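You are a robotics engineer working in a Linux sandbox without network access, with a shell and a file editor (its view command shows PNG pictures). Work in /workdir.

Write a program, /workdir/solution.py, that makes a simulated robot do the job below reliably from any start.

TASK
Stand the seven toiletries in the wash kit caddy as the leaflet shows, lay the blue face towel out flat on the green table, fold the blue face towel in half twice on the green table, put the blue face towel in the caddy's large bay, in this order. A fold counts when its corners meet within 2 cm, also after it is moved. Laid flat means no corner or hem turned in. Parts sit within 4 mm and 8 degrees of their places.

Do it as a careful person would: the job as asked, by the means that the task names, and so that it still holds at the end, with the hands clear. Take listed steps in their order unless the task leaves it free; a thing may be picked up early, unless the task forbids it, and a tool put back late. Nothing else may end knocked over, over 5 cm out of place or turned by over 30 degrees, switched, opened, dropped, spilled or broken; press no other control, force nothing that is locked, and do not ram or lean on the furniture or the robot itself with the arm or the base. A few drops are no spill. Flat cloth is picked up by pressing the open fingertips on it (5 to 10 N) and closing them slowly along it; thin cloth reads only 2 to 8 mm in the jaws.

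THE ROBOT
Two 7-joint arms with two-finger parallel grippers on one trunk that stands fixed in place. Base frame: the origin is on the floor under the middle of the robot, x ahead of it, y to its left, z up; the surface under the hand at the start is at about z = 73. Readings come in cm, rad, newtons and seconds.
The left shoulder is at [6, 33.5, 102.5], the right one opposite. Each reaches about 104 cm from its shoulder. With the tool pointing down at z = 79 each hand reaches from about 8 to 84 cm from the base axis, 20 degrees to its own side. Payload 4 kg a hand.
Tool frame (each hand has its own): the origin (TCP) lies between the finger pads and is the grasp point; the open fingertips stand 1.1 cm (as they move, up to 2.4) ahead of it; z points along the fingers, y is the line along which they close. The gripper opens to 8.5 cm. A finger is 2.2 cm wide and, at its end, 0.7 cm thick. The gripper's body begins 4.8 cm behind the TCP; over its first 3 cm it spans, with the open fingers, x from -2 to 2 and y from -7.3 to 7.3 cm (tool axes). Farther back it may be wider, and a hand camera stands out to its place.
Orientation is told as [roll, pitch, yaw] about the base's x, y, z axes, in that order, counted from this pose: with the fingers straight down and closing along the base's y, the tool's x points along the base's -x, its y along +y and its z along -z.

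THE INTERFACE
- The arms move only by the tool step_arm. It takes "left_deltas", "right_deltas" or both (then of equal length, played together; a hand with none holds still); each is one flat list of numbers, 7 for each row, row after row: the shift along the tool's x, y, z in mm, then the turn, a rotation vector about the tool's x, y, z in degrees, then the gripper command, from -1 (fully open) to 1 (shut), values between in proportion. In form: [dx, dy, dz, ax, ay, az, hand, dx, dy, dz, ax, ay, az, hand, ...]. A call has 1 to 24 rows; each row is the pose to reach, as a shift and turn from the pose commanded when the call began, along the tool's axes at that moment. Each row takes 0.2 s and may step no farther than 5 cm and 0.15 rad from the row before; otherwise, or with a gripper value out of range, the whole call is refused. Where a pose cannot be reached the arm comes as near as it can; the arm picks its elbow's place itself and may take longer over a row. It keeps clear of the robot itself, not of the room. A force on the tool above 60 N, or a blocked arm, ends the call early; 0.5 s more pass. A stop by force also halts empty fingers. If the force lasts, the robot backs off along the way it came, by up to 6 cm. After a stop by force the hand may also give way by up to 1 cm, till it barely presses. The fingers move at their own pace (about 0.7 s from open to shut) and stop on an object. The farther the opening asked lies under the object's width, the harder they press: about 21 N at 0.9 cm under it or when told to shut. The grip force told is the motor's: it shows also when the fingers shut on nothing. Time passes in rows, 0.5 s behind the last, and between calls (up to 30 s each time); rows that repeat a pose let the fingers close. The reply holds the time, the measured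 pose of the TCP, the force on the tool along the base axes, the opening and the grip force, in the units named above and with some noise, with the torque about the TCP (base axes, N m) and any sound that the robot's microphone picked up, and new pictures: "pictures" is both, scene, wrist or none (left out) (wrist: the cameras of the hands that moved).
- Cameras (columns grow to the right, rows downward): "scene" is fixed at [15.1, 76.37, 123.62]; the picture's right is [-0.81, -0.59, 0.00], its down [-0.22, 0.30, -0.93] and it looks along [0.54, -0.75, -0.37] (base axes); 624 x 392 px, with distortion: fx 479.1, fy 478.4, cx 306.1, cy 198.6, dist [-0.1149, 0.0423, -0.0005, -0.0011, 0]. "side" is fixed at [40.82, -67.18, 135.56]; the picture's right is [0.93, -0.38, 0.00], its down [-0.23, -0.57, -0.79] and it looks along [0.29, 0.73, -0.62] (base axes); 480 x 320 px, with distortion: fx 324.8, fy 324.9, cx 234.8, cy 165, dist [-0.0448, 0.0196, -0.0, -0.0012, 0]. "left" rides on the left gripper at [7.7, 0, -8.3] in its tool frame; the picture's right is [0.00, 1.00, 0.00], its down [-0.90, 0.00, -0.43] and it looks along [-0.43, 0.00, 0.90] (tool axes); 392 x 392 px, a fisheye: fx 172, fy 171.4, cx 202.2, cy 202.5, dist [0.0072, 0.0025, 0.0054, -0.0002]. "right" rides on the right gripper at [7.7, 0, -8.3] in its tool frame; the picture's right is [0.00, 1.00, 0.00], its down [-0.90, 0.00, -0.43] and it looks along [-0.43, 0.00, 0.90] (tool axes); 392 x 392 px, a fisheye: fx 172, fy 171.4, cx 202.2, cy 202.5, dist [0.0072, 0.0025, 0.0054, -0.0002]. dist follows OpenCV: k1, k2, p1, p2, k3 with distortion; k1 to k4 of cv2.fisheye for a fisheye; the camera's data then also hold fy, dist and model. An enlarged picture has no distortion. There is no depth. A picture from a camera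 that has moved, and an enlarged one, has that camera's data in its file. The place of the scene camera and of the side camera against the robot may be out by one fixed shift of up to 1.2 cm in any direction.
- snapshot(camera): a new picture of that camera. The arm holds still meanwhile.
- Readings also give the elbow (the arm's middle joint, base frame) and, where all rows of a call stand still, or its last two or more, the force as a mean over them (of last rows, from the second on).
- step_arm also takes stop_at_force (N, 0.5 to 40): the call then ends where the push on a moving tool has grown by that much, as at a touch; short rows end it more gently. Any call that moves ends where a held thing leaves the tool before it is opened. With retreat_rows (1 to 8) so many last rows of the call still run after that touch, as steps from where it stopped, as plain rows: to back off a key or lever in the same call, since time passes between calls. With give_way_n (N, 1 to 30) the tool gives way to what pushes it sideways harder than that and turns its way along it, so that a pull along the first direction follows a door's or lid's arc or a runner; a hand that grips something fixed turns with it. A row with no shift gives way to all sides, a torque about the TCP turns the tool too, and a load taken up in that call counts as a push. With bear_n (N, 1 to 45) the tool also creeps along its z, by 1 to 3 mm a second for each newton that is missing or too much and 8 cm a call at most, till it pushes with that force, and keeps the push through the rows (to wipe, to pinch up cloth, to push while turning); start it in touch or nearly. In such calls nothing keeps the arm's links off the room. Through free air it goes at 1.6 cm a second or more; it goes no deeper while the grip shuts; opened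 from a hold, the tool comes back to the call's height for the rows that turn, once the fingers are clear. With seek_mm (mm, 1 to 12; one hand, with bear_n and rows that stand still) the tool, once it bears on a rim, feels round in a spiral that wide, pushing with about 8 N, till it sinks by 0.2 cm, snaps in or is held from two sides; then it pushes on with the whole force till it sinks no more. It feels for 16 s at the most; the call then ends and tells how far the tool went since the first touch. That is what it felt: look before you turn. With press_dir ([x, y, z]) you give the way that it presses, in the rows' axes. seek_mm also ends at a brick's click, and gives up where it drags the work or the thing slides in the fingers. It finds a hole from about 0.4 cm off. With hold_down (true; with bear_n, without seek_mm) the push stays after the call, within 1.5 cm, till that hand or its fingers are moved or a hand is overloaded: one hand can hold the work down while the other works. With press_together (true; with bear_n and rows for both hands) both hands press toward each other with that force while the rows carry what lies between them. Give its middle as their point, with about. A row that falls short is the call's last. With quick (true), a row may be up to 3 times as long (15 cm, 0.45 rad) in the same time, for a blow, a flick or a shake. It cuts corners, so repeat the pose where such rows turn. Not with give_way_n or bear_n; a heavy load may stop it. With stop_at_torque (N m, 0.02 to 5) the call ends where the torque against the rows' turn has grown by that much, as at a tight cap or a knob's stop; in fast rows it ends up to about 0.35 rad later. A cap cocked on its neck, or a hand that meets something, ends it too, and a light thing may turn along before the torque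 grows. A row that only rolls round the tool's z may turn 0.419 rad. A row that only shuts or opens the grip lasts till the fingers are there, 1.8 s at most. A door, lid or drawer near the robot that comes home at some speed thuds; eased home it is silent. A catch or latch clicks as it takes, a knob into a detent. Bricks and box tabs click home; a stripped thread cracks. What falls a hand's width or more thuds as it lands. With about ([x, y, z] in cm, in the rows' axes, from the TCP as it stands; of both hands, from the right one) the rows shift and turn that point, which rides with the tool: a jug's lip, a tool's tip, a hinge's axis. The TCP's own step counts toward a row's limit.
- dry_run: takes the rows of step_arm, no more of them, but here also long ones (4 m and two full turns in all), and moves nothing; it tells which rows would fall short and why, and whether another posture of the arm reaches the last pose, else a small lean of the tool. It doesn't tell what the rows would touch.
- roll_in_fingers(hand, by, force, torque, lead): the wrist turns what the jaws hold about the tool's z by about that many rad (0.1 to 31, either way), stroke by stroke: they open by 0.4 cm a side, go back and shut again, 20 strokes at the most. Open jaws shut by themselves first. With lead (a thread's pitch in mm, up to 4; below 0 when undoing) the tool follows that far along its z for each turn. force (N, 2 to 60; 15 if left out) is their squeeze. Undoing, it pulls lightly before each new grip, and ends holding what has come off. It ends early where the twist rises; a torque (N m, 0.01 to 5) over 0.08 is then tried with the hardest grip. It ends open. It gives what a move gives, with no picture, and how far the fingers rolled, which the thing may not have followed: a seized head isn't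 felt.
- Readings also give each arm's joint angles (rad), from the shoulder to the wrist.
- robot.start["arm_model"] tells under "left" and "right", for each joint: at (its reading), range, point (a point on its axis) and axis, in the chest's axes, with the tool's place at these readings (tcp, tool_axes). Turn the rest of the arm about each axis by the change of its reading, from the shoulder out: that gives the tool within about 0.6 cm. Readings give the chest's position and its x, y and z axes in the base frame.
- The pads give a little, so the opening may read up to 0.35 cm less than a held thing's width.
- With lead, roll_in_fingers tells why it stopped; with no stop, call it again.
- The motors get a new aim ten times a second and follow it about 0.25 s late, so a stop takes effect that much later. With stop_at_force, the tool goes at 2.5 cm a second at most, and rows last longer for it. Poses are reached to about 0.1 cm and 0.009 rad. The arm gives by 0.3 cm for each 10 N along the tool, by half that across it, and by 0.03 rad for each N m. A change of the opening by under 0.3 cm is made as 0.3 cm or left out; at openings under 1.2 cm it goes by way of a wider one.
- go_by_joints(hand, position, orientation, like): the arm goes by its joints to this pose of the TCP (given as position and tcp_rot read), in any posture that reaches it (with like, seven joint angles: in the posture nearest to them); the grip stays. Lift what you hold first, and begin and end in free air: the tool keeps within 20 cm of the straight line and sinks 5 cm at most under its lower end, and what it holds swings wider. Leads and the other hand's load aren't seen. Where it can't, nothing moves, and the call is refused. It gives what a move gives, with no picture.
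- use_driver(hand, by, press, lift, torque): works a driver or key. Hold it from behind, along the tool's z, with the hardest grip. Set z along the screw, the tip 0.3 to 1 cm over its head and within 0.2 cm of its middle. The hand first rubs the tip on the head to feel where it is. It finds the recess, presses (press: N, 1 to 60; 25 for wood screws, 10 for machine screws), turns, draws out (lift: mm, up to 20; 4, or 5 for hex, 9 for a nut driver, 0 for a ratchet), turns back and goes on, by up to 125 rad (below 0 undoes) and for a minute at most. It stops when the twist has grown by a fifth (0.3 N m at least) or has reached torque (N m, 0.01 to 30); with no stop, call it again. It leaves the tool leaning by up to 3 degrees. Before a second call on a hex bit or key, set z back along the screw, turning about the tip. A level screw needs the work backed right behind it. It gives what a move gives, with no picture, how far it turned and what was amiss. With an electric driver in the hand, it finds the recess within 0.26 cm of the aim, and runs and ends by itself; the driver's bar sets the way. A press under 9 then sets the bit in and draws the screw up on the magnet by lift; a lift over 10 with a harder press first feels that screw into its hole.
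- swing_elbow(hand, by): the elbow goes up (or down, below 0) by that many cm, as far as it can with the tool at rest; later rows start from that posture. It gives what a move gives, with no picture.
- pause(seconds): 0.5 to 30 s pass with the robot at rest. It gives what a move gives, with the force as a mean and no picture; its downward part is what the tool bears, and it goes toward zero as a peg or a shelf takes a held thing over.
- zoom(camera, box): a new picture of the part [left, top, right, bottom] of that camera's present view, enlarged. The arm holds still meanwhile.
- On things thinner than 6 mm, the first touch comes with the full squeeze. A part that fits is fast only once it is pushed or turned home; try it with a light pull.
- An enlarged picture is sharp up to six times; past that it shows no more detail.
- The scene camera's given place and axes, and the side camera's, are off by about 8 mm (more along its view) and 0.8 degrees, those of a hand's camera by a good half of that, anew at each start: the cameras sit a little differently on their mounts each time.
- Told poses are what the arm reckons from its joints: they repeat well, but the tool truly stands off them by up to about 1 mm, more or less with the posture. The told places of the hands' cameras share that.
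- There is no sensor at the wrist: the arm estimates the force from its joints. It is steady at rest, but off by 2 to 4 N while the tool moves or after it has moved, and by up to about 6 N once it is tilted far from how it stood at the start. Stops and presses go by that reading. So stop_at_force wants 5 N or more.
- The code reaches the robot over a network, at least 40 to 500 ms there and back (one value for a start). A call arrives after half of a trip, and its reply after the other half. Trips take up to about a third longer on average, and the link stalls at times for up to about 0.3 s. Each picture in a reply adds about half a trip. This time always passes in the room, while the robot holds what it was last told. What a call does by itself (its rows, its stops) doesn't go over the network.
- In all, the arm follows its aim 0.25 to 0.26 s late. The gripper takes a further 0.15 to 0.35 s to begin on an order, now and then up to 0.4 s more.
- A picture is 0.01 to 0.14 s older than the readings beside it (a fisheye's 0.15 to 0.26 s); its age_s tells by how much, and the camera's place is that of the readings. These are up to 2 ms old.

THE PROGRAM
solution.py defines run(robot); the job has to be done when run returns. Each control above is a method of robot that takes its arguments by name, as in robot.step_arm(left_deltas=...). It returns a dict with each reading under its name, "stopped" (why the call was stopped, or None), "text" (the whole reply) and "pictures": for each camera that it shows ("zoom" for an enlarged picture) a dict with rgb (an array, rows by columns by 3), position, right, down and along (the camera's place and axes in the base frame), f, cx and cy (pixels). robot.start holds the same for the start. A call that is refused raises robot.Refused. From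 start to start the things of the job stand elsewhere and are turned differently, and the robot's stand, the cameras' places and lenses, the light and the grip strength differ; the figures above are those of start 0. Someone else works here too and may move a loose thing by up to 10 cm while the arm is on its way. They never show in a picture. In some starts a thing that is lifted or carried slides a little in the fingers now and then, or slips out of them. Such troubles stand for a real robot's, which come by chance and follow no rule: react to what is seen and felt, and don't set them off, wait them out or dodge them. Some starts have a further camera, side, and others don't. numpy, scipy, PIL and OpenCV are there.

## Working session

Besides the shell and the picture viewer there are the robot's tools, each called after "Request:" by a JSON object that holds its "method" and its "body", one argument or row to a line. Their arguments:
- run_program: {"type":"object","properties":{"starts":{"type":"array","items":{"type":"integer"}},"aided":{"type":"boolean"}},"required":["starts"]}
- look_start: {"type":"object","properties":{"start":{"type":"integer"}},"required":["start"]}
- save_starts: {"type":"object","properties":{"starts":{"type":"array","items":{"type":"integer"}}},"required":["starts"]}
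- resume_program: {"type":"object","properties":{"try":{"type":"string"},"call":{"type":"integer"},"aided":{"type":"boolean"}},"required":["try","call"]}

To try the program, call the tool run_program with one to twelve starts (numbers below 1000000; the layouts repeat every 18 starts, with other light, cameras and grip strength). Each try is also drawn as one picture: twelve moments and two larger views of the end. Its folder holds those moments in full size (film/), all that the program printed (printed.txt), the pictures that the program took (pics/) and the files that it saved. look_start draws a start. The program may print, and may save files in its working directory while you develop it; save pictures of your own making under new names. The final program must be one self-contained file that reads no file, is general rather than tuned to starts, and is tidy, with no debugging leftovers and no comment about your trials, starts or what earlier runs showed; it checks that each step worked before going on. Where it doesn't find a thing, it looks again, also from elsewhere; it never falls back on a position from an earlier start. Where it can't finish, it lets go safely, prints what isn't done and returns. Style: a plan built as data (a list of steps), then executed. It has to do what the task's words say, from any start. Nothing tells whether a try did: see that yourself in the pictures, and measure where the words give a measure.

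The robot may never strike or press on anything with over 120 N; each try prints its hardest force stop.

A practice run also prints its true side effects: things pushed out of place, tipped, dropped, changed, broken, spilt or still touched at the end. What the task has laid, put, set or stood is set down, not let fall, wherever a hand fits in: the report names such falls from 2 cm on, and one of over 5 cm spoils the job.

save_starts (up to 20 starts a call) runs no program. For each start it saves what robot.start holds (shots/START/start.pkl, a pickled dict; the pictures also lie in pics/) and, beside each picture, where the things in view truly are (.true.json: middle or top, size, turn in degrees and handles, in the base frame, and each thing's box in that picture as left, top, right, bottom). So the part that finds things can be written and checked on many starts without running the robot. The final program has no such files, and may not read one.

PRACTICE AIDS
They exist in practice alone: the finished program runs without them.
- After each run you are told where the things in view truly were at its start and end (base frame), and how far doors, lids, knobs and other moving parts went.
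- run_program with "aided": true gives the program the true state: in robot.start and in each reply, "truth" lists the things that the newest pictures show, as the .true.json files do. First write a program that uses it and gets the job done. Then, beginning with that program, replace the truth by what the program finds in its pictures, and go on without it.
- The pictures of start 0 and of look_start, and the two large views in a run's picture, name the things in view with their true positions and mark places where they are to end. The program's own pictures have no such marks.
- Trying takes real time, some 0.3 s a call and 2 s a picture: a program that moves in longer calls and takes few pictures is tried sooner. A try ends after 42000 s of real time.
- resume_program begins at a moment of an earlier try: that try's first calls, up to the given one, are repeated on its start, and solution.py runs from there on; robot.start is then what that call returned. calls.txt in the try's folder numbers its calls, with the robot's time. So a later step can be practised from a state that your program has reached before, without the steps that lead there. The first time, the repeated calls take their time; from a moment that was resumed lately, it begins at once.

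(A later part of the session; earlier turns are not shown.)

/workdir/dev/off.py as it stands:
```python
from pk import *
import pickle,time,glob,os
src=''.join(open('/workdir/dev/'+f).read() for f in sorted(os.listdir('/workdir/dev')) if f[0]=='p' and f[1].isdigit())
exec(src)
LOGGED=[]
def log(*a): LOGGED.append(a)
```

```bash
cd /workdir && cat dev/p5_towel.py dev/e6.py dev/dbg.py
```

```text
# ---------------------------------------------------------------- seeing the towel

TOWEL = 28.5
LAYER = 0.5


def largest(mask):
    """The largest patch of a mask, with its holes filled."""
    labels, count = ndimage.label(mask)
    if count == 0:
        return mask
    return ndimage.binary_fill_holes(labels == np.argmax(np.bincount(labels[mask])))


def blue_in(job, hand, view, chart, z):
    """Where on a chart a view shows the towel's blue, with its stripes bridged; and where it shows anything."""
    blue, seen = chart.paint(view, z, job.palettes[hand].match(view, "towel"))
    blue = (chart.blurred(blue, 0.1) > 0.5) & seen & ~view.hides(job.others(), chart.at(z))
    return largest(chart.grown(chart.grown(blue, 0.8), -0.8)), seen


def cloth_in(job, hand, view, chart, z):
    """The same with its white hem: all that lies next to the blue and is not green."""
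    blue, seen = blue_in(job, hand, view, chart, z)
    around = chart.grown(blue, 5.0) & ~chart.grown(blue, 1.5) & seen
    if not around.any():
        return blue, seen
    colours = chart.blurred(chart.paint(view, z)[0], 0.07)
    colours = colours * TABLE_GREEN / np.median(colours[around], 0)
    hem = (colours @ [0.35, -1.0, 0.65] > -0.028 * colours.sum(2)) & chart.grown(blue, 1.1)
    return largest(chart.grown(chart.grown(hem | blue, -0.15), 0.15)), seen


class Shape:
    """The towel's outline from above. Its corners: near left, near right, far right, far left."""

    def __init__(self, chart, mask):
        self.chart, self.mask = chart, mask
        self.area = mask.sum() * chart.cell ** 2
        if self.area < 60:
            raise Trouble("the towel was not found")
        self.middle = chart.xy[mask].mean(0)
        cells = max(cv2.findContours(np.uint8(mask), cv2.RETR_EXTERNAL, cv2.CHAIN_APPROX_NONE)[0], key=len)[:, 0]
        points = ndimage.gaussian_filter1d(chart.xy[cells[:, 1], cells[:, 0]], 1.0, axis=0, mode="wrap")
        way = np.r_[0, np.cumsum(np.linalg.norm(np.diff(points, axis=0), axis=1))]
        self.points = np.column_stack([np.interp(np.arange(0, way[-1], 0.1), way, values) for values in points.T])
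        angle = wrapped(np.radians(cv2.minAreaRect(np.float32(self.points))[2]), np.pi / 2)
        outward = heading(angle + np.pi * np.array([0.75, -0.75, -0.25, 0.25])).T
        self.corners = self.points[(self.points @ outward.T).argmax(0)] + 0.15 * outward
        self.sides = np.linalg.norm(self.corners - np.roll(self.corners, -1, 0), axis=1)
        self.left = unit(self.corners[3] - self.corners[2])
        self.far = -left_of(self.left)

    def is_rectangle(self, depth, width, within):
        """Whether it is a full rectangle of about this size."""
        diagonals = np.linalg.norm(self.corners[:2] - self.corners[2:], axis=1)
        misses = np.r_[self.sides - [width, depth, width, depth], (diagonals - np.hypot(depth, width)) / 1.3]
        log('rectangle',misses,round(self.area/(depth*width),3))  #DBG
        return np.abs(misses).max() < within and abs(self.area - depth * width) < 0.7 * within * (depth + width)

    def tips(self):
        """The outline's pointed places, each with how much it looks like a corner of the cloth."""
        def bend(steps):
            back, on = (np.roll(self.points, k, 0) - self.points for k in (steps, -steps))
            return np.pi - np.abs(wrapped(np.arctan2(*on.T) - np.arctan2(*back.T)))

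        convex = self.chart.value(self.chart.blurred(self.mask, 0.5), self.points) < 0.45
        pointed = np.minimum((bend(6) + bend(11)) / 2, 1.45) * convex + 0.05 * bend(8)
        found = (pointed == ndimage.maximum_filter1d(pointed, 21, mode="wrap")) & (pointed > 0.4)
        return list(zip(np.flatnonzero(found), pointed[found]))

    def hem_ends(self):
        """The two tips that seem most to be the ends of one hem: for each hand, a tip and the way into it."""
        cloth, pairs = self.chart.xy[self.mask][::25], []
        far_hem_bonus = 0.7 if self.area < 0.8 * TOWEL ** 2 else -0.2
        for (first, first_merit), (second, second_merit) in itertools.combinations(self.tips(), 2):
            ends = sorted((first, second), key=lambda index: -self.points[index, 1])
            left, right = self.points[ends]
            length, slant = np.linalg.norm(left - right), abs(angle_of(left - right) - np.pi / 2)
            way_round = 0.1 * abs(wrapped(second - first, len(self.points)))
            nearer = ((cloth - right) @ left_of(left - right) > 0).mean()
            if 13 < length < TOWEL + 2 and slant < 1.1:
                pairs.append((1.5 * (first_merit + second_merit) + 0.15 * length - 3.5 * max(slant - 0.4, 0)
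                              - 0.1 * max(way_round - TOWEL - 2, 0) - 3 * max(min(nearer, 1 - nearer), 0.25)
                              + far_hem_bonus * nearer, ends))
        log('pairs',[(round(m,2),self.points[e].ravel()) for m,e in sorted(pairs)[::-1][:3]])  #DBG
        if not pairs:
            raise Trouble("no two corners of the towel were found")
        return {hand: (self.points[index], unit(np.take(self.points, [index - 12, index + 12], 0, mode="wrap").mean(0)
                                                - self.points[index]))
                for hand, index in zip(HANDS, max(pairs)[1])}


def watch_from(job, hand, middle):
    """A view of the towel from a hand's own side."""
    return job.view_from([middle[0] + 2, middle[1] + 17 * SIDE[hand], TABLE + 31], np.pi * SIDE[hand],
                         block([*middle, TABLE + 1], [18, 18, 1]), hand)


def see_towel(job, middle):
    """Measures the towel's outline as what both hands' cameras agree on."""
    for _ in range(2):
        chart = Chart(middle - 24, middle + 24, 0.08)
        views = {hand: watch_from(job, hand, middle) for hand in HANDS}
        masks, seen = zip(*(cloth_in(job, hand, view, chart, TABLE + 0.3) for hand, view in views.items()))
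        job.towel = Shape(chart, largest(np.any(masks, 0) & np.all(np.array(masks) | ~np.array(seen), 0)))
        towel_log(job)  #DBG
        if np.abs(job.towel.points - middle).max() < 17.5:
            break
        middle = job.towel.middle
    return job.towel


def free_square(chart, free):
    """The middle of the place where the spread towel has most room round it."""
    cost = chart.xy @ [0.1, 0.3]
    for margin, weight in ((0.5, 1.0), (2.5, 0.5), (4.0, 0.15), (6.0, 0.04)):
        side = TOWEL + 2 * margin
        cost += weight * side ** 2 * ndimage.uniform_filter(1.0 - free, round(side / chart.cell) | 1, mode="nearest")
    return next(chart.peaks(-cost, 1, 1.0))[0]


def find_towel(job):
    """Finds the towel, and a free part of the green table for the work."""
    job.park("left")
    x, y = job.caddy.place[:2]
    for place in ((x - 8, y + 30), (x - 4, y + 42), (x - 14, y + 14)):
        chart = Chart((22, y + 4), (98, y + 68), 0.25)
        view = job.view_from([min(place[0], 54), place[1], TABLE + 42], -1.57, block([*place, TABLE], [42, 36, 0]))
        cloth, _ = cloth_in(job, "right", view, chart, TABLE)
        if cloth.sum() * chart.cell ** 2 > 100:
            green, seen = chart.paint(view, TABLE, job.palettes["right"].match(view, "table"))
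            free = (chart.blurred(green, 0.5) > 0.3) & seen | chart.grown(cloth, 1.5)
            job.work_place = free_square(chart, free)
            log('work place',job.work_place)  #DBG
            return see_towel(job, chart.xy[cloth].mean(0))
    raise Trouble("the towel was not found")


# ---------------------------------------------------------------- handling the towel

def towel_pose(job, hand, xy, z, yaw, lean=(0.0, 0.0)):
    """The pose that puts the shut fingertips at a place, within reach."""
    arm = job.body.arms[hand]
    leaned = arm.in_reach(tips_at(make_pose(xy, z, yaw, lean)))
    return tips_at(make_pose(xy, z, yaw, leaned[3:5]))


class Pinch:
    """A grip on the towel's edge: one finger comes down on the table, the other on the cloth."""

    def __init__(self, job, hand, xy, inward, yaw, opening, thickness, lean, shift):
        self.hand, self.yaw, self.opening, self.shift = hand, yaw, opening, inward * shift
        self.xy, self.inward = xy, inward
        tips = make_pose(xy, TABLE, yaw, lean_toward(inward, lean))
        tips[3:5] = job.body.arms[hand].in_reach(tips_at(raised(tips, 1.5), opening), level=True)[3:5]
        tilt = np.abs(axes_of(tips)[2])
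        height = 1.1 * tilt[0] + max((opening / 2 + 0.7) * tilt[1], thickness - opening / 2 * tilt[1])
        self.pose = tips_at(raised(tips, height), opening)

    def still_there(self, job):
        """Whether the towel lies under the hovering hand as it was measured."""
        chart = Chart(self.xy - 5, self.xy + 5, 0.1)
        view = job.body.look(self.hand, block([*self.xy, TABLE], [5, 5, 0]))
        blue, seen = blue_in(job, self.hand, view, chart, TABLE + 0.4)
        expected = job.towel.chart.value(job.towel.mask, chart.xy) > 0.5
        log('hover',self.hand,(blue == expected)[seen].mean(),seen.mean())  #DBG
        return (blue == expected)[seen].mean() > 0.7


def pinch(job, *pinches):
    """Presses the open fingertips down and closes them slowly along the cloth."""
    body, arms = job.body, job.body.arms
    for each in pinches:
        job.go(each.hand, raised(each.pose, 9.0), each.yaw, each.opening)
    if not all(each.still_there(job) for each in pinches):
        raise Trouble("the towel has moved")
    body.move({each.hand: raised(each.pose, 3.0) for each in pinches}, step=2.0)
    body.follow({each.hand: raised(each.pose, 0.2) for each in pinches}, step=0.5, stop_at_force=12)
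    body.follow({each.hand: arms[each.hand].pose for each in pinches}, rows=3, bear_n=7)
    body.follow({each.hand: shifted(arms[each.hand].pose, each.shift) for each in pinches}, 0.0, rows=8, bear_n=7)
    body.follow({each.hand: raised(arms[each.hand].pose, 0.9) for each in pinches}, rows=2)
    log('GRIPS',[arms[each.hand].opening for each in pinches])  #DBG
    return {each.hand: tips_of(arms[each.hand].pose)[:2] for each in pinches}


def holds_cloth(job, hands, least=0.1):
    if min(job.body.arms[hand].opening for hand in hands) < least:
        raise Trouble("the towel is not in the fingers")


def lead(job, legs, step=2.2):
    """Moves hands that hold the towel."""
    holds_cloth(job, legs)
    job.body.move(legs, step=step, within=1.5)
    holds_cloth(job, legs)


def let_go(job, hands, opening=3.5):
    job.body.grip(hands, opening, rows=2)
    job.body.move({hand: job.body.arms[hand].in_reach(raised(job.body.arms[hand].pose, 7.0)) for hand in hands},
                  step=1.5, within=2.0)


def arc(job, hand, start, end, height, yaw):
    """Poses that take the fingertips over in an arch, from one place to another."""
    shares = np.linspace(0, 1, 17)[1:]
    points = start + np.outer(shares, end - start) + np.outer(height * np.abs(np.sin(np.pi * shares)) ** 0.8, UP)
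    return [towel_pose(job, hand, point, point[2], yaw) for point in points]


def lay_out(job, attempt):
    """Lifts the towel by the ends of one hem and draws it out over the table."""
    towel = job.towel
    ends, pinches = towel.hem_ends(), []
    true_ends({h: e[0] for h, e in ends.items()})  #DBG
    along = unit(ends["left"][0] - ends["right"][0])
    body_side = np.sign((towel.middle - ends["right"][0]) @ left_of(along))
    depth = 1.6 + 0.4 * (attempt % 3)
    for hand, (tip, into) in ends.items():
        turn, straight = -SIDE[hand] * body_side, angle_of(-SIDE[hand] * along)
        hem = heading(straight + np.clip(wrapped(angle_of(into) - turn * np.pi / 4 - straight), -0.45, 0.45))
        log('hem turn',hand,np.degrees(wrapped(angle_of(into) - turn * np.pi / 4 - straight)).round())  #DBG
        pinches.append(Pinch(job, hand, tip + depth * (hem + turn * left_of(hem)), hem,
                             angle_of(-SIDE[hand] * hem) - np.pi / 2 + np.pi * SIDE[hand], 5.0, LAYER, 0.1, 1.0))
    held = pinch(job, *pinches)
    x, y = job.work_place

    def both(ahead, z, span):
        return {hand: towel_pose(job, hand, (x + ahead, y + SIDE[hand] * span / 2), z, np.pi * SIDE[hand],
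                                 lean_toward(heading(0.0), 0.15)) for hand in HANDS}

    lead(job, {hand: raised(job.body.arms[hand].pose, 8.0) for hand in HANDS})
    lead(job, both(-13, TABLE + 31, max(np.linalg.norm(held["left"] - held["right"]), 19.0)), step=1.6)
    strained = job.body.follow(both(-14.6, TABLE + 31, TOWEL - 3.0), step=0.5, stop_at_force=14)
    job.body.rest(2.0)
    span = job.left.pose[1] - job.right.pose[1] - (1.0 if strained else 0.0)
    log('span',span,strained)  #DBG
    way = [both(ahead, TABLE + z, span) for ahead, z in ((-14.6, 28), (-7.6, 21), (6.4, 7), (9.4, 2), (11.4, 0.7))]
    lead(job, {hand: [poses[hand] for poses in way] for hand in HANDS})
    let_go(job, HANDS)
    see_towel(job, job.work_place)


def is_flat(towel):
    return towel.is_rectangle(TOWEL, TOWEL, 1.3)


def fold_away(job, attempt):
    """Both hands lay the near corners on the far ones."""
    towel = job.towel
    along = unit(towel.corners[0] - towel.corners[1])
    inward = -left_of(along)
    yaws = {hand: angle_of(inward) + 1.5 * np.pi * SIDE[hand] for hand in HANDS}
    held = pinch(job, *(Pinch(job, hand, corner + 1.2 * inward - 1.8 * SIDE[hand] * along, inward,
                              yaws[hand], 4.5, LAYER, 0.06 * attempt, 1.8)
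                        for hand, corner in zip(HANDS, towel.corners)))
    span = np.linalg.norm(held["left"] - held["right"])
    middle = towel.corners[2:].mean(0) - 2.4 * towel.far - 0.5 * towel.left
    lead(job, {hand: arc(job, hand, np.append(held[hand], TABLE + 0.4),
                         np.append(middle + SIDE[hand] * span / 2 * towel.left, TABLE + 1.3), 11.5, yaws[hand])
               for hand in HANDS}, step=4.5)
    towel_log(job,'hang')  #DBG
    let_go(job, HANDS)
    see_towel(job, towel.middle + 5 * towel.far)


def fold_across(job, attempt):
    """The left hand lays the left end of the folded towel on its right end."""
    towel = job.towel
    yaw, back = angle_of(towel.far) + np.pi, V('back2',6.0)
    down_left, down_right = (unit(towel.corners[near] - towel.corners[far]) for near, far in ((0, 3), (1, 2)))
    job.rise("right", TABLE + 20)
    job.go("right", shifted(job.right.pose, [-6.0, -20.0]))
    held = pinch(job, Pinch(job, "left", towel.corners[3] + back * down_left - 1.4 * towel.left, -towel.left,
                            yaw, 5.0, 2.2 * LAYER, 0.18, 1.5))
    holds_cloth(job, ["left"], 0.1)
    end = towel.corners[2] + (back + 0.5) * down_right + 3.5 * towel.left
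    lead(job, {"left": arc(job, "left", np.append(held["left"], TABLE + 0.5), np.append(end, TABLE + 2.0), 11.5, yaw)},
         step=4.5)
    towel_log(job,'hang')  #DBG
    let_go(job, ["left"], 4.5)
    see_towel(job, towel.middle - 7 * towel.left)


def put_in_bay(job, attempt):
    """The right hand takes the folded towel by its open edge and lays it in the large bay."""
    towel, caddy = job.towel, job.caddy
    job.park("left")
    back = V('back3',5.5)
    edge = towel.corners[2] + back * unit(towel.corners[1] - towel.corners[2])
    held = pinch(job, Pinch(job, "right", edge + 1.6 * towel.left, towel.left, angle_of(towel.far) - np.pi,
                            6.0, 3.8 * LAYER, V('lean3',0.3), 1.5))["right"]
    holds_cloth(job, ["right"], 0.85)
    lead(job, {"right": [towel_pose(job, "right", held + aside * towel.left, TABLE + z, job.right.pose[5],
                                    lean_toward(towel.left, lean))
                         for aside, z, lean in ((3, 6.5, 0.3), (7, 12, 0.1), (7, 17, 0.0))]}, step=1.8)
    towel_log(job,'hang')  #DBG
    ahead = BAY_MIDDLE[0] + TOWEL / 4 - back
    left = left_of(heading(caddy.place[2]))
    lead(job, {"right": [towel_pose(job, "right", caddy.at((ahead, aside)), FLOOR + z, caddy.place[2] - np.pi,
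                                    lean_toward(left, lean))
                         for aside, z, lean in ((7, 16.6, 0.0), (6.5, 11.5, 0.0), (3, 9, 0.15), (-1, 5, 0.3),
                                                (-2.6, 2.2, 0.3))]}, step=1.8)
    let_go(job, ["right"], 4.5)
    view = job.view_from(caddy.at(BAY_MIDDLE, TABLE + 30), -np.pi, block(caddy.at(BAY_MIDDLE), [12, 12, 0]))
    towel_log(job,'bay')  #DBG

VARIANTS={'back2':((6.0,4.0),1),'back3':((5.5,3.5),2),'lean3':((0.3,0.45),4)}
def attempt(job,f,n,ok=lambda job:True):
    for a in range(n):
        try:
            f(job,a)
            if ok(job): return True
            log('NOT OK',f.__name__)
        except Trouble as t:
            log('TROUBLE',t); job.bad.append(f.__name__+':'+str(t)[:30])
            hs=[h for h in HANDS if job.body.arms[h].asked<1]
            if hs:
                job.body.follow({h:raised(job.body.arms[h].pose,min(0,77-job.body.arms[h].pose[2])) for h in hs},step=2); let_go(job,hs)
            for h in HANDS: job.rise(h,90)
            see_towel(job,job.towel.middle)
    return False
def run(robot):
    job=Job(robot); job.park('left'); find_caddy(job); match_cameras(job); bad=job.bad=[]
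    for thing in job.toiletries:
        for k in range(2):
            try:
                stand_in_caddy(job,thing); break
            except Trouble as t:
                log('TROUBLE',t); bad.append(str(t)[:40]); job.body.look('right',block(job.right.pose[:3]-3*UP,[9,9,4]))
                if job.right.asked<job.right.opening-.1:
                    job.body.follow({'right':raised(job.right.pose,-9)},step=.4,stop_at_force=7)
                job.body.grip(['right'],job.right.opening+.8,2); thing.likely=[]
                if is_stowed(job,thing): break
    for t in job.toiletries:
        if not t.stowed and t.name in TRUTH:
            c=np.array(TRUTH[t.name]['centre']); job.view_from([c[0],c[1],c[2]+24],-1.57,block(c,[9,9,0])); t.foot=None
    find_towel(job)
    if attempt(job,lay_out,3,lambda job:is_flat(job.towel)) and attempt(job,fold_away,2):
        job.towel.is_rectangle(14.4,28.8,1)
        if attempt(job,fold_across,2):
            job.towel.is_rectangle(14.4,14.8,1); attempt(job,put_in_bay,2)
    print(sum(t.stowed for t in job.toiletries),bad)


# ================= development wrapper =================
import builtins as _b, pickle as _pk, time as _tm, traceback as _tb, sys as _sys, os as _os
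np.set_printoptions(precision=2, suppress=True, linewidth=220)
_LOG = open('log.txt', 'w'); TRUTH = {}; _PICS = []; _T0 = _tm.time(); _ST = {'t': 0, 'n': 0}
def log(*a): _b.print(*a, file=_LOG, flush=True)
def _stack():
    return '<'.join(f.name for f in _tb.extract_stack()[::-1] if f.filename.endswith('solution.py') and f.name not in ('<genexpr>','look','view_from','stand_in_caddy','_stack','call','play','follow','move','run','_run','_wrapped','<lambda>'))[:60]
class _Proxy:
    def __init__(s, r):
        s._r = r; s.Refused = r.Refused; s.start = dict(r.start); s._note(r.start, 'start')
        if 'arm_model' not in s.start: log('no arm model in start')
    def _note(s, r, name):
        for t in r.get('truth') or []: TRUTH[t['name']] = t
        if 't' in r: _ST['t'] = r['t']
        if 'left_position' in r: _ST['read'] = {k: v for k, v in r.items() if k.startswith(('left_', 'right_'))}
        for c, p in (r.get('pictures') or {}).items():
            q = dict(p); q['rgb'] = cv2.imencode('.png', p['rgb'][..., ::-1])[1].tobytes()
            with open('pics.pkl', 'ab') as f: _pk.dump(dict(n=_ST['n'], t=_ST['t'], cam=_ST.get('cam', c) if c == 'zoom' else c, kind=c, by=_stack(), pic=q, truth=dict(TRUTH), read=_ST.get('read'), err={k: v.copy() for k, v in _ST.get('err', {}).items()}), f)
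    def __getattr__(s, name):
        def call(**k):
            _ST['n'] += 1; _ST['cam'] = k.get('camera')
            try: r = getattr(s._r, name)(**k)
            except s._r.Refused as e:
                _ST['n'] -= 1; log(f'  REFUSED {name} {_stack()}: {e}'); raise
            s._note(r, name); o = ''
            hs = [h for h in HANDS if h + '_deltas' in k or k.get('hand') == h]
            for h in hs:
                if h + '_position' in r: o += f" {h[0].upper()}{np.array(r[h+'_position'])}{np.degrees(r[h+'_tcp_rot']).round().astype(int)} F{np.round(r[h+'_contact_force']).astype(int)} w{r[h+'_grip_width']} g{r[h+'_grip_force']:.0f} q{np.round(r[h+'_joint angles'],1)}"
            if name != 'pause': log(f"#{_ST['n']} {_ST['t']:.0f}s {name[:4]} {_stack()}{o}" + (f" STOP {r['stopped'][:90]}" if r.get('stopped') else '') + ''.join(f' SOUND {v}' for kk, v in r.items() if 'sound' in kk or 'heard' in kk))
            return r
        return call
_init = Body.__init__
def _binit(s, r): _init(s, r); _ST['err'] = s.camera_error
Body.__init__ = _binit
def print(*a): log('PRINT', *a); _b.print(*a)
_run = run
def run(robot):
    try: _run(_Proxy(robot))
    except Exception: log(_tb.format_exc()); _b.print(_tb.format_exc()[-300:])
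    log('wall', round(_tm.time() - _T0), 'sim', _ST['t'], 'cpu', round(_tm.process_time()))
import re as _re
_m = _re.search(r'start(\d+)', _os.getcwd() + ' '.join(_sys.argv)); _K = int(_m[1]) if _m else _os.getpid()
log('cwd', _os.getcwd(), _K)
def V(name, default):
    v = globals().get('VARIANTS', {}).get(name)
    if v is None: return default
    x = v[0][(_K // v[1]) % len(v[0])]; log('VARIANT', name, x); return x
def _C():
    t = TRUTH.get('blue face towel'); return None if t is None else np.array(t['own_corners'])
def towel_log(job, tag=None):
    if tag == 'hang':
        job.body.robot.snapshot(camera='scene')
    c = _C()
    if c is None: return
    t = TRUTH['blue face towel']
    log('TOWEL', tag or '', _stack().split('<')[1 if tag else 2][:11], 'c2', c[2], 'd0', c[0]-c[2], 'd1', c[1]-c[2], 'd3', c[3]-c[2], 'top', t['top_z'], 'open', t['lies_open'])
    if not tag: log('SEEN', (job.towel.corners - c[2, :2]).ravel(), 'sides', job.towel.sides, 'area', round(job.towel.area))
    if tag == 'bay': log('BAYPOS', job.caddy.own(c).ravel() - np.tile(BAY_MIDDLE, 4))
def true_ends(ends):
    c = _C()
    if c is None: return ends
    e = {h: np.linalg.norm(c[:, :2] - p, axis=1) for h, p in ends.items()}
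    log('ENDS', {h: (int(v.argmin()), round(float(v.min()), 2)) for h, v in e.items()})
    if globals().get('FALLBACK') and (max(v.min() for v in e.values()) > 1.5 or (e['left'].argmin() - e['right'].argmin()) % 2 == 0):
        log('FALLBACK'); return {'right': c[2, :2], 'left': c[3, :2]}
    return ends
```

```bash
cd /workdir && cat dev/p1_core.py
```

```text
"""Stand seven toiletries in the wash kit caddy, then lay out, fold and stow the face towel.

Lengths are in cm and angles in rad, in the base frame. A pose is [x, y, z, lean x, lean y, yaw]:
the tool points down, is turned by yaw, and is then leaned by the rotation vector (lean x, lean y).
"""
import itertools

import cv2
import numpy as np
from scipy import ndimage
from scipy.optimize import least_squares
from scipy.spatial.transform import Rotation

HANDS = ("left", "right")
SIDE = {"left": 1.0, "right": -1.0}
DOWN = np.diag([-1.0, 1.0, -1.0])
UP = np.array([0.0, 0.0, 1.0])
OPEN = 8.5
WRIST_BEHIND_TCP = 31.0
WRIST_REACH = (26.6, 70.5)
ROW_TURN = 0.13


class Trouble(Exception):
    """A step did not work."""


# ---------------------------------------------------------------- geometry

def unit(v):
    v = np.asarray(v, float)
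    return v / (np.linalg.norm(v) + 1e-12)


def heading(angle):
    return np.array([np.cos(angle), np.sin(angle)])


def angle_of(v):
    return float(np.arctan2(v[1], v[0]))


def left_of(v):
    return np.array([-v[1], v[0]])


def wrapped(angle, period=2 * np.pi):
    return (angle + period / 2) % period - period / 2


def turned(vector):
    return Rotation.from_rotvec(vector).as_matrix()


def make_pose(xy, z, yaw=0.0, lean=(0.0, 0.0)):
    return np.array([xy[0], xy[1], z, lean[0], lean[1], yaw], float)


def lean_toward(direction, angle):
    """The lean that swings the fingertips toward a level direction."""
    return -left_of(direction) * angle


def axes_of(pose):
    return turned([pose[3], pose[4], 0.0]) @ turned([0.0, 0.0, pose[5]]) @ DOWN


def pose_of(position, axes, near_yaw):
    back = -axes[:, 2]
    hinge = np.cross(UP, back)
    lean = unit(hinge) * np.arctan2(np.linalg.norm(hinge), back[2])
    flat = turned(-lean) @ axes @ DOWN
    yaw = near_yaw + wrapped(np.arctan2(flat[1, 0], flat[0, 0]) - near_yaw)
    return np.array([*position, lean[0], lean[1], yaw])


def shifted(pose, shift):
    pose = np.array(pose, float)
    pose[:len(shift)] += shift
    return pose


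def raised(pose, by):
    return shifted(pose, [0.0, 0.0, by])


def tip_length(opening):
    """How far the fingertips stand ahead of the TCP."""
    return float(np.interp(opening, [0, 2, 4, 5, 6, 8.5], [2.42, 2.42, 2.27, 2.12, 1.9, 1.1]))


def tips_at(pose, opening=0.0):
    """The TCP pose that puts the fingertips where the given pose is."""
    return shifted(pose, -axes_of(pose)[:, 2] * tip_length(opening))


def tips_of(pose, opening=0.0):
    return shifted(pose, axes_of(pose)[:, 2] * tip_length(opening))


# ---------------------------------------------------------------- cameras

class View:
    """One picture with its camera; `error` is the mount's shift and turn in camera axes."""

    def __init__(self, picture, error=np.zeros(6)):
        self.picture = picture
        self.rgb = picture.get("rgb")
        axes = np.column_stack([picture["right"], picture["down"], picture["along"]])
        self.place = np.asarray(picture["position"], float) + axes @ error[:3]
        self.axes = axes @ turned(error[3:])
        self.focal = np.array([picture["f"], picture.get("fy", picture["f"])])
        self.middle = np.array([picture["cx"], picture["cy"]])

    def project(self, points):
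        local = (np.asarray(points, float) - self.place) @ self.axes
        model, k = self.picture.get("model"), self.picture.get("dist")
        if model == "fisheye":
            radius = np.hypot(local[..., 0], local[..., 1]) + 1e-9
            angle = np.arctan2(radius, local[..., 2])
            scale = angle * np.polyval([k[3], k[2], k[1], k[0], 1.0], angle ** 2) / radius
        else:
            scale = 1.0 / np.maximum(local[..., 2], 1e-3)
            if model == "radial":
                square = np.minimum((local[..., :2] ** 2).sum(-1) * scale ** 2, 2.0)
                scale = scale * (1 + k[0] * square + k[1] * square ** 2)
        return local[..., :2] * scale[..., None] * self.focal + self.middle

    def shows(self, pixels, margin=1.0):
        size = np.array(self.rgb.shape[1::-1])
        return ((pixels >= margin) & (pixels <= size - 1 - margin)).all(-1)

    def hides(self, bodies, points):
        """Which points lie behind one of the bodies, each given by points round it."""
        mask = np.zeros(self.rgb.shape[:2], np.uint8)
        for body in bodies:
            body = body[(body - self.place) @ self.axes[:, 2] > 1.0]
            if len(body):
                cv2.fillConvexPoly(mask, cv2.convexHull(np.int32(self.project(body))), 1)
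        return self.sample(self.project(points), cv2.dilate(mask, np.ones((7, 7)))) > 0

    def sample(self, pixels, image=None):
        """Interpolated values of the picture, or of an image made from it."""
        image = self.rgb if image is None else image
        flat = np.clip(pixels, -9, 9999).astype(np.float32).reshape(-1, 2)
        count = len(flat)
        flat = np.resize(flat, (-(-count // 2048), 2048, 2))
        values = cv2.remap(image.astype(np.float32), flat, None, cv2.INTER_LINEAR,
                           borderMode=cv2.BORDER_REPLICATE)
        return values.reshape(-1, *image.shape[2:])[:count].reshape(pixels.shape[:-1] + image.shape[2:])


# ---------------------------------------------------------------- the robot

class Arm:
    """The kinematic model of one arm, and what is known of its state."""

    def __init__(self, hand, start):
        model = start["arm_model"][hand]
        chest, origin = np.array(start["chest axes"]).T, np.array(start["chest position"])
        self.hand, self.side = hand, SIDE[hand]
        self.home = np.array(model["at"])
        self.limits = np.array(model["range"])
        self.points = np.array(model["point"]) @ chest.T + origin
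        self.hinges = np.array(model["axis"]) @ chest.T
        self.tcp = chest @ model["tcp"] + origin
        self.tool = chest @ np.array(model["tool_axes"]).T
        self.shoulder = self.points[1]
        self.pose = np.zeros(6)
        self.read(start)
        self.asked = self.opening if self.opening > 8.0 else 0.0

    def read(self, reply):
        name = self.hand + "_"
        self.joints = np.array(reply[name + "joint angles"])
        self.opening = reply[name + "grip_width"]
        self.force = np.array(reply[name + "contact_force"])
        self.axes = Rotation.from_euler("xyz", reply[name + "tcp_rot"]).as_matrix() @ DOWN
        position = reply[name + "position"]
        self.pose = pose_of(position, self.axes,
                            self.bearing(position) + self.side * (np.pi - self.joints[6]))

    def bearing(self, place):
        return angle_of(np.asarray(place[:2]) - self.shoulder[:2])

    def last_joint(self, pose):
        """About where the wrist's last joint stands at a pose."""
        return np.pi - self.side * (pose[5] - self.bearing(pose))

    def unwound(self, pose, near=None, slack=0.3):
        """The same pose with the full turn of yaw that the wrist can take."""
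        near = self.pose[5] if near is None else near
        options = [shifted(pose, [0, 0, 0, 0, 0, 2 * np.pi * k]) for k in range(-3, 4)]
        return min((p for p in options if abs(self.last_joint(p)) <= np.pi + slack),
                   key=lambda p: abs(p[5] - near))

    def stretch(self, pose):
        """How far the wrist would have to go out beyond its reach (above 0) or in (below 0)."""
        distance = np.linalg.norm(pose[:3] - WRIST_BEHIND_TCP * axes_of(pose)[:, 2] - self.shoulder)
        return distance - np.clip(distance, *WRIST_REACH)

    def in_reach(self, pose, level=False):
        """The pose, leaned as little as the reach needs; level keeps both fingertips equally high."""
        direction = heading(self.bearing(pose)) * np.sign(self.stretch(pose))
        if level:
            direction = heading(pose[5]) * np.sign(heading(pose[5]) @ direction)
        for angle in np.arange(0.0, 0.8, 0.03):
            leaned = shifted(pose, [0, 0, 0, *lean_toward(direction, angle)])
            if self.stretch(leaned) == 0:
                break
        return leaned

    def forward(self, joints):
        """The joints' places, the TCP and the tool's axes at the given joint angles."""
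        axes, origin, places = np.eye(3), np.zeros(3), []
        turns = Rotation.from_rotvec(self.hinges * (joints - self.home)[:, None]).as_matrix()
        for turn, point in zip(turns, self.points):
            places.append(axes @ point + origin)
            origin = origin + axes @ (point - turn @ point)
            axes = axes @ turn
        return np.array(places), axes @ self.tcp + origin, axes @ self.tool

    def posture(self, pose):
        """Joint angles for a pose, with the elbow high and a little outward."""
        axes, bearing = axes_of(pose), self.bearing(pose)
        outward = np.append(left_of(heading(bearing)) * self.side, 0.0)

        def misfit(joints):
            places, tcp, tool = self.forward(joints)
            return np.r_[tcp - pose[:3], 30 * Rotation.from_matrix(tool.T @ axes).as_rotvec(),
                         0.01 * ((places[3] - self.shoulder) @ outward - 4.0),
                         0.5 * max(0.0, abs(joints[6]) - 2.5)]

        guess = np.array([-self.side * bearing, 0.7, 0.0, 1.3, 0.0, 1.1,
                          np.clip(self.last_joint(pose), -2.6, 2.6)])
        low, high = self.limits[:, 0] + 0.05, self.limits[:, 1] - 0.05
        return least_squares(misfit, np.clip(guess, low, high), bounds=(low, high), max_nfev=40).x


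class Body:
    """Moves the arms and takes pictures."""

    def __init__(self, robot):
        self.robot = robot
        self.arms = {hand: Arm(hand, robot.start) for hand in HANDS}
        self.camera_error = {hand: np.zeros(6) for hand in HANDS}
        self.lens, self.mount, self.at_rest = {}, {}, True
        for hand, arm in self.arms.items():
            picture = robot.start["pictures"][hand]
            view = View(picture)
            self.lens[hand] = picture
            self.mount[hand] = (arm.axes.T @ (view.place - arm.pose[:3]), arm.axes.T @ view.axes)

    def read(self, reply):
        for arm in self.arms.values():
            arm.read(reply)
        self.at_rest = False
        return reply

    def rest(self, seconds=0.5):
        if not self.at_rest:
            self.read(self.robot.pause(seconds=seconds))
            self.at_rest = True

    def play(self, rows, **options):
        """Plays rows (pose and opening) for one or both hands; returns why it stopped, or None."""
        count, done = len(next(iter(rows.values()))), 0
        while done < count:
            take = min(24, count - done)
            while take > 1 and any(abs(path[done + take - 1][5] - self.arms[hand].pose[5]) > 2.8
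                                   for hand, path in rows.items()):
                take -= 1
            deltas = {}
            for hand, path in rows.items():
                arm, numbers = self.arms[hand], []
                for row in path[done:done + take]:
                    numbers += [*(10 * arm.axes.T @ (row[:3] - arm.pose[:3])),
                                *Rotation.from_matrix(arm.axes.T @ axes_of(row)).as_rotvec(degrees=True),
                                np.clip(1 - 2 * row[6] / OPEN, -1, 1)]
                deltas[hand + "_deltas"] = [float(number) for number in numbers]
            try:
                stopped = self.read(self.robot.step_arm(**deltas, **options))["stopped"]
            except self.robot.Refused as refusal:
                return f"refused: {refusal}"
            done += take
            for hand, path in rows.items():
                self.arms[hand].asked = path[done - 1][6]
            if stopped:
                return stopped
        return None

    def follow(self, legs, opening=None, step=4.0, rows=1, **options):
        """Straight legs through each hand's poses, at most `step` a row and at least `rows` a leg."""
        legs = {hand: np.atleast_2d(poses) for hand, poses in legs.items()}
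        here = {hand: np.append(self.arms[hand].pose, self.arms[hand].asked) for hand in legs}
        paths = {hand: [] for hand in legs}
        for index in range(len(next(iter(legs.values())))):
            there = {hand: np.append(poses[index], here[hand][6] if opening is None else opening)
                     for hand, poses in legs.items()}
            ways = [there[hand] - here[hand] for hand in legs]
            count = int(np.ceil(max(rows, *(np.linalg.norm(way[:3]) / step for way in ways),
                                    *(np.linalg.norm(way[3:6]) / ROW_TURN for way in ways))))
            for hand in legs:
                paths[hand] += list(np.linspace(here[hand], there[hand], count + 1)[1:])
            here = there
        return self.play(paths, **options)

    def miss(self, hand, pose):
        """How far a hand is from a pose, with a turn counted at a hand's length."""
        arm = self.arms[hand]
        turn = Rotation.from_matrix(arm.axes.T @ axes_of(pose)).magnitude()
        return float(np.linalg.norm(arm.pose[:3] - pose[:3]) + 10 * turn)

    def move(self, legs, opening=None, step=4.0, rows=1, within=1.0):
        """Like follow, but the hands have to arrive."""
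        stopped = self.follow(legs, opening, step, rows)
        ends = {hand: np.atleast_2d(poses)[-1] for hand, poses in legs.items()}
        if not stopped and max(self.miss(hand, end) for hand, end in ends.items()) > within:
            stopped = self.follow(ends, opening, step=min(step, 2.0))
        if stopped or max(self.miss(hand, end) for hand, end in ends.items()) > within:
            raise Trouble(stopped or "a hand did not reach its place")

    def grip(self, hands, opening, rows=1):
        return self.follow({hand: self.arms[hand].pose for hand in hands}, opening, rows=rows)

    def swing(self, hand, pose):
        """Goes by the joints, through free air, and ends in a roomy posture."""
        arm = self.arms[hand]
        orientation = Rotation.from_matrix(axes_of(pose) @ DOWN).as_euler("xyz")
        try:
            self.read(self.robot.go_by_joints(
                hand=hand, position=[float(v) for v in pose[:3]],
                orientation=[float(v) for v in orientation], like=[float(v) for v in arm.posture(pose)]))
        except self.robot.Refused:
            pass
        if self.miss(hand, pose) > 0.5 or abs(arm.pose[5] - pose[5]) > 1.0:
            self.move({hand: pose})

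    def camera(self, hand, pose=None):
        """The hand's camera, at the present or another pose, without a picture."""
        pose = self.arms[hand].pose if pose is None else pose
        offset, axes = self.mount[hand]
        right, down, along = (axes_of(pose) @ axes).T
        return View(dict(self.lens[hand], position=pose[:3] + axes_of(pose) @ offset,
                         right=right, down=down, along=along), self.camera_error[hand])

    def camera_over(self, hand, place, yaw, lean=(0.0, 0.0)):
        """The pose that puts the hand's camera at a place."""
        pose = make_pose(place, place[2], yaw, lean)
        return shifted(pose, -axes_of(pose) @ self.mount[hand][0])

    def look(self, hand, points):
        """An enlarged picture from the hand's camera that holds the given points."""
        self.rest()
        camera = self.camera(hand)
        pixels = camera.project(np.reshape(points, (-1, 3)))
        size = np.array(camera.rgb.shape[1::-1])
        low, high = np.clip(pixels.min(0), 30, size - 70), np.clip(pixels.max(0), 70, size - 30)
        middle, half = (low + high) / 2, np.maximum((high - low) / 2, 20)
        box = np.r_[np.maximum(middle - half, 0), np.minimum(middle + half, size)]
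        reply = self.robot.zoom(camera=hand, box=[int(round(v)) for v in box])
        return View(reply["pictures"]["zoom"], self.camera_error[hand])


def block(middle, half):
    """The eight corners of an upright box."""
    signs = np.array([[x, y, z] for x in (-1, 1) for y in (-1, 1) for z in (-1, 1)])
    return np.asarray(middle, float) + signs * np.asarray(half, float)
```

```bash
cd /workdir && python3 dev/ts.py 011 -h; cat dev/tv.py; ls runs/ | tail -12; ls runs/011_start148 runs/011_start148/film
```

```text
== 146 L2 
  ends32 e0.1 g1.08/0.48 span 21.78 open0.98 top74.1 c2[68.7,1.0] c3[0.2,27.3,0.0] c1[-28.2,-1.0] r-1.0..0.2 g0.65/0.48 (F1 L[-2.6,-0.2,1.3] R[-2.5,-0.6,1.5] c3[0.2,28.1]) F1 L[0.4,-0.2,1.2] R[0.7,-0.6,1.1] c3[0.2,28.2]
  r-0.3..0.7 back2=6.0 g1.03 (F2 c2[68.8,0.7] 0[-0.3,2.6,4.8] 1[0.8,-0.5,0.7] 3[-1.5,5.2,3.3] max6.1/6.7) F2 c2[68.8,0.7] 0[-0.1,-1.8,1.3] 1[0.9,-0.5,0.6] 3[-0.2,-0.4,2.2] max1.8/2.2
  r-2.3..0.7 back3=3.5 lean3=0.3 g1.08 (BAY c2[68.0,8.9] 0[-0.1,-0.4,1.7] 1[0.1,-1.2,0.7] 3[-0.7,1.0,2.9] max2.3/3.2) BAY c2[69.1,-21.0] 0[-1.1,-2.3,0.5] 1[0.2,-1.3,0.2] 3[-0.6,-0.9,2.0] max2.5/2.6
  pos 6.9,-5.4 
== 147 L3 
  ends32 e0.2 g1.03/0.65 span 22.33 open0.99 top74.6 c2[69.8,-12.0] c3[0.1,28.0,0.0] c1[-28.5,0.1] r-1.4..0.5 !!NOT OK lay_out 
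  ends01 e0.2 g0.72/0.65 span 22.17 open0.75 top74.8 c2[50.9,-11.5] c3[1.9,28.6,-0.4] c1[15.2,-0.6] r-6.9..0.6 !!NOT OK lay_out 
  ends01 e7.7 g0.87/0.84 span 20.53 open0.74 top74.7 c2[49.9,-13.2] c3[-0.4,28.6,-0.4] c1[14.5,0.0] r-7.4..0.6 !!NOT OK lay_out 
== 148 L4 
  ends32 e0.2 g0.77/0.64 span 21.94 open0.98 top74.5 c2[75.2,-8.3] c3[-0.3,27.5,0.7] c1[-26.8,-1.0] r-1.2..0.4 g0.67/0.64 (F1 L[-1.7,-0.6,1.1] R[-2.9,-1.2,1.3] c3[-1.6,27.9]) F1 L[1.9,-0.5,0.5] R[0.4,-1.2,0.8] c3[-1.6,27.9]
  r-0.3..0.8 back2=6.0 g1.12 (F2 c2[76.1,-7.9] 0[-0.8,2.6,5.1] 1[0.6,-1.1,0.8] 3[-3.2,3.0,3.5] max5.6/6.2) F2 c2[76.0,-7.0] 0[-0.5,-1.6,1.3] 1[0.5,-1.1,0.7] 3[-3.1,0.2,2.1] max3.8/4.1
  r-1.2..0.1 back3=5.5 lean3=0.45 g1.25 (BAY c2[75.1,1.1] 0[-1.8,-0.7,3.0] 1[-1.4,-1.7,1.5] 3[-3.9,1.5,2.1] max4.2/4.7) BAY c2[81.3,-28.1] 0[-7.8,-4.9,0.8] 1[-7.0,-5.2,-0.1] 3[-9.5,-2.5,1.9] max9.8/10.0
  pos 13.1,-1.4 
== 152 L8 !!TROUBLE the lotion bottle slipped out of the fingers 
  ends32 e0.1 g0.6/0.4 span 21.65 open0.97 top74.2 c2[69.9,-11.8] c3[1.1,27.0,0.8] c1[-28.0,0.4] r-1.1..0.4 g0.44/0.44 (F1 L[-2.3,0.2,0.7] R[-2.8,-1.1,1.2] c3[0.9,27.3]) F1 L[0.6,0.0,1.0] R[0.2,-1.2,1.1] c3[1.0,27.5]
  r0.2..0.7 back2=6.0 g0.96 (F2 c2[70.3,-11.7] 0[-1.6,0.9,5.7] 1[0.3,-1.0,0.9] 3[-1.7,3.7,2.5] max5.1/6.0) F2 c2[70.3,-11.7] 0[-1.0,-3.5,0.7] 1[0.3,-1.1,0.5] 3[-1.1,-2.0,1.8] max3.6/3.7
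  r-1.0..1.1 back3=5.5 lean3=0.3 g0.72 !!TROUBLE the towel is not in the fingers open0.27 top77.2 c2[70.3,-11.7] c3[-1.2,-2.0,2.4] c1[0.3,-1.1] back3=5.5 lean3=0.3 g0.8 !!TROUBLE the towel is not in the fingers open0.28 top75.8 c2[70.1,-12.6] c3[-0.9,-2.0,1.4] c1[-0.5,-0.9] 
== 154 L10 
  ends32 e0.1 g0.6/0.4 span 18.8  open0.89 top76.0 c2[64.3,2.0] c3[0.5,24.7,0.0] c1[-25.6,0.3] r-4.8..0.6 !!NOT OK lay_out 
  ends01 e0.3 g0.6/0.68 open0.76 top74.7 c2[43.0,1.0] c3[2.2,28.4,-0.7] c1[16.9,-1.0] r-6.6..0.2 !!NOT OK lay_out 
  ends01 e6.8 g1.0/0.84 span 20.22 open0.76 top74.8 c2[42.5,-0.4] c3[0.9,28.6,-0.6] c1[17.1,-0.4] r-7.0..0.3 !!NOT OK lay_out 
== 157 L13 !!TROUBLE the cologne bottle slipped out of the fingers !!TROUBLE the mouthwash bottle slipped out of the fingers !!TROUBLE the soap box slipped out of the fingers !!TROUBLE the toothpaste box slipped out of the fingers 
  ends32 e0.1 g0.9/0.43 span 20.09 open0.96 top74.9 c2[69.1,0.7] c3[0.8,27.4,0.3] c1[-26.4,-0.4] r-1.6..0.2 !!NOT OK lay_out 
  ends01 e0.3 g0.62/0.9 span 22.06 open0.7 top75.7 c2[53.3,-0.3] c3[-3.2,27.6,0.0] c1[13.8,-1.1] r-7.6..0.1 !!NOT OK lay_out 
  ends01 e5.3 g0.9/0.66 span 19.15 open0.78 top74.8 c2[48.3,-1.7] c3[-1.9,28.8,0.0] c1[20.3,1.3] r-5.2..0.4 !!NOT OK lay_out 
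== 158 L14 !!TROUBLE the caddy has moved !!TROUBLE the toothpaste box was not found 
  ends32 e0.2 g0.43/0.43 open1.0 top74.5 c2[75.2,-15.3] c3[-0.5,28.1,0.7] c1[-27.1,-1.7] r-0.9..0.3 g0.43/0.43 (F1 L[-2.4,-0.4,0.8] R[-2.9,-0.9,1.1] c3[-1.1,27.9]) F1 L[0.6,-0.3,1.0] R[0.2,-0.9,1.4] c3[-1.1,28.0]
  r-0.3..0.7 back2=6.0 g0.68 (F2 c2[76.0,-15.1] 0[-1.3,1.9,5.9] 1[0.2,-0.8,1.1] 3[-2.5,5.0,2.2] max6.4/6.5) F2 c2[75.9,-13.6] 0[-0.2,-2.2,1.1] 1[0.4,-0.7,0.6] 3[-0.8,-1.1,2.0] max2.2/2.5
  r-2.0..0.5 back3=3.5 lean3=0.45 g1.28 (BAY c2[77.2,-14.3] 0[-2.5,8.4,18.6] 1[-2.0,8.8,18.3] 3[-3.1,9.9,20.2] max10.4/22.7) BAY c2[79.1,-18.4] 0[-4.6,-18.4,1.5] 1[-4.6,-17.4,0.5] 3[-4.8,-17.2,2.6] max19.0/19.0
  pos 13.2,11.5 
== 159 L15 !!TROUBLE the soap box slipped out of the fingers 
  ends32 e0.2 g0.53/0.59 span 21.65 open0.99 top74.1 c2[75.8,-2.5] c3[0.2,27.8,0.0] c1[-28.5,-0.7] r-0.5..0.5 g0.45/0.45 (F1 L[-2.5,-0.1,1.2] R[-1.7,-0.1,0.9] c3[0.9,28.4]) F1 L[0.6,0.0,1.0] R[1.8,0.0,1.1] c3[2.1,28.7]
  r-0.8..0.7 back2=4.0 g0.84 (F2 c2[74.7,-3.0] 0[0.1,3.8,3.7] 1[1.8,0.1,0.9] 3[-0.3,4.0,2.1] max4.4/5.3) F2 c2[75.1,-1.4] 0[0.4,-2.0,1.0] 1[1.8,0.2,0.6] 3[-0.1,-0.4,2.3] max2.6/2.6
  r-2.3..0.5 back3=3.5 lean3=0.45 g0.77 !!TROUBLE the towel is not in the fingers open0.28 top77.2 c2[75.0,-0.7] c3[0.3,-0.4,2.1] c1[1.7,0.0] back3=3.5 lean3=0.45 g0.84 !!TROUBLE the towel is not in the fingers open0.28 top76.9 c2[75.2,0.0] c3[0.5,0.0,2.1] c1[1.6,0.0] 
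== 161 L17 
  ends32 e0.1 g0.64/0.45 span 21.78 open0.98 top74.1 c2[76.1,-4.9] c3[0.2,27.3,0.4] c1[-27.9,-1.5] r-1.0..0.2 g0.45/0.45 (F1 L[-2.6,-0.2,0.9] R[-2.6,-1.1,1.1] c3[0.2,27.5]) F1 L[0.5,-0.3,1.0] R[0.7,-1.0,1.2] c3[0.5,27.9]
  r-0.2..0.7 back2=4.0 g0.56 (F2 c2[76.2,-5.0] 0[-0.6,2.5,5.4] 1[0.8,-0.8,1.0] 3[-1.2,2.7,3.4] max4.0/6.0) F2 c2[76.3,-3.1] 0[0.1,-2.7,1.0] 1[0.9,-0.7,0.7] 3[-0.6,-0.7,2.2] max2.7/2.9
  r-1.8..0.7 back3=5.5 lean3=0.3 g0.91 (BAY c2[78.2,-4.9] 0[-3.7,9.5,19.1] 1[-3.9,6.7,14.8] 3[-4.8,10.9,17.8] max11.9/21.7) BAY c2[81.3,-14.3] 0[-6.2,-14.3,-1.8] 1[-5.8,-12.4,-1.8] 3[-6.4,-11.9,0.3] max15.6/15.7
  pos 12.7,7.2 
from off import *
import sys
# tv.py run start-list : top-down warps of all towel pictures
ims=[]
for r in sys.argv[1].split(','):
    for d in load(r):
        if 'watch_from' in d['by'] and d['cam']=='right' or 'put_in_bay' in d['by'] and 'still' not in d['by'] and d['kind']=='zoom':
            v=View(d['pic'],d['err'][d['cam']]); t=d['truth'].get('blue face towel')
            if t is None: continue
            c=np.array(t['own_corners']); m=np.array(t['centre'][:2] if 'centre' in t else c[:,:2].mean(0)); R=21 if t['lies_open']>.35 else 13
            ch=Chart(m-R,m+R,R/200); im=ch.paint(v,73.4)[0].astype(np.uint8).copy()
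            for i,p in enumerate(c):
                q=((p[:2]-ch.low)/ch.cell)[::-1].astype(int); cv2.circle(im,tuple(map(int,q)),4,[(255,0,0),(255,255,0),(0,0,0),(255,0,255)][i],2)
            ims.append(label(im[::-1,::-1],f"{r[-3:]} #{d['n']}"))
tile(ims,int(sys.argv[2]),int(sys.argv[3]))
010_start126
010_start127
010_start136
011_start146
011_start147
011_start148
011_start152
011_start154
011_start157
011_start158
011_start159
011_start161
runs/011_start148:
calls.txt
film
film.png
log.txt
pics
pics.pkl
printed.txt
solution.py

runs/011_start148/film:
00_0s.png
01_23s.png
02_61s.png
03_91s.png
04_124s.png
05_156s.png
06_207s.png
07_261s.png
08_322s.png
09_401s.png
10_484s.png
11_541s.png
```

```bash
cd /workdir/dev && python3 tv.py 011_start146,011_start147,011_start154,011_start152 5 1600 && echo ok
```

```text
ok
```

View /workdir/dev/a.png

```text
read_image /workdir/dev/a.png failed: ret.returncode=1, ret.stderr=b'convert: the picture is 8000x6416 pixels; each side may be at most 4096\n'
```

```bash
cd /workdir/dev && python3 tv.py 011_start146,011_start147,011_start154,011_start152 5 330 && echo ok; cat pk.py; cat lg.sh; cat mm.py
```

```text
ok
import pickle,glob,cv2,numpy as np
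np.set_printoptions(precision=2,suppress=True,linewidth=200)
def load(run):
    out=[]
    with open(glob.glob(f'/workdir/runs/{run}')[0]+'/pics.pkl','rb') as f:
        while True:
            try: d=pickle.load(f)
            except EOFError: break
            d['pic']['rgb']=cv2.imdecode(np.frombuffer(d['pic']['rgb'],np.uint8),1)[...,::-1].copy(); out.append(d)
    return out
def tile(ims,cols,W=None,path='/workdir/dev/a.png'):
    ims=[np.clip(i,0,255).astype(np.uint8) for i in ims]; ims=[i if i.ndim==3 else np.dstack([i]*3) for i in ims]
    if W: ims=[cv2.resize(i,(W,int(i.shape[0]*W/i.shape[1])),interpolation=cv2.INTER_AREA) for i in ims]
    H=max(i.shape[0] for i in ims); W=max(i.shape[1] for i in ims); o=np.zeros((-(-len(ims)//cols)*H,cols*W,3),np.uint8)
    for k,i in enumerate(ims): o[k//cols*H:k//cols*H+i.shape[0],k%cols*W:k%cols*W+i.shape[1]]=i
    cv2.imwrite(path,o[...,::-1])
def label(im,t):
    im=np.ascontiguousarray(np.clip(im,0,255).astype(np.uint8)); cv2.putText(im,str(t),(3,14),0,.5,(255,255,0),1); return im
#!/bin/bash
# lg.sh run from to [width]: compact log
awk -v a=$2 -v b=$3 '/^#/{n=substr($1,2)+0} n>=a&&n<=b' runs/$1*/log.txt | sed -E 's/ q\[[^]]*\]//g; s/ +/ /g; s/\[ /[/g; s/np.float64//g; s/array//g; s/<stand_in_caddy//' | cut -c1-${4:-170}
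import cv2,numpy as np,glob,sys,os
# usage: mm.py runprefix pattern idxlist width [starts]: one row per run
runs=sorted(glob.glob(f'/workdir/runs/{sys.argv[1]}*'))
if len(sys.argv)>5: runs=[r for r in runs if r.split('start')[-1].split('_')[0] in sys.argv[5].split(',')]
W=int(sys.argv[4]); rows=[]
for run in runs:
    fs=sorted(glob.glob(run+'/'+sys.argv[2])); row=[]
    for k in map(int,sys.argv[3].split(',')):
        try: f=fs[k]; i=cv2.imread(f)
        except IndexError: f='none.png'; i=np.zeros((W,W,3),np.uint8)
        h,w=i.shape[:2]
        if w>h and os.environ.get('SQ','1')=='1': i=i[:,(w-h)//2:(w+h)//2]
        i=cv2.resize(i,(W,int(W*i.shape[0]/i.shape[1])),interpolation=cv2.INTER_AREA)
        cv2.putText(i,run.split('_',1)[1]+' '+os.path.basename(f)[:-4],(3,13),0,.42,(0,255,255),1); row.append(i)
    H=max(i.shape[0] for i in row); rows.append(np.hstack([np.pad(i,((0,H-i.shape[0]),(0,0),(0,0))) for i in row]))
per=int(os.environ.get('PER','1'))
while len(rows)%per: rows.append(np.zeros_like(rows[0]))
H=max(r.shape[0] for r in rows); rows=[np.pad(r,((0,H-r.shape[0]),(0,0),(0,0))) for r in rows]
o=np.vstack([np.hstack(rows[i:i+per]) for i in range(0,len(rows),per)]); cv2.imwrite('/workdir/dev/a.png',o); print(o.shape)
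```

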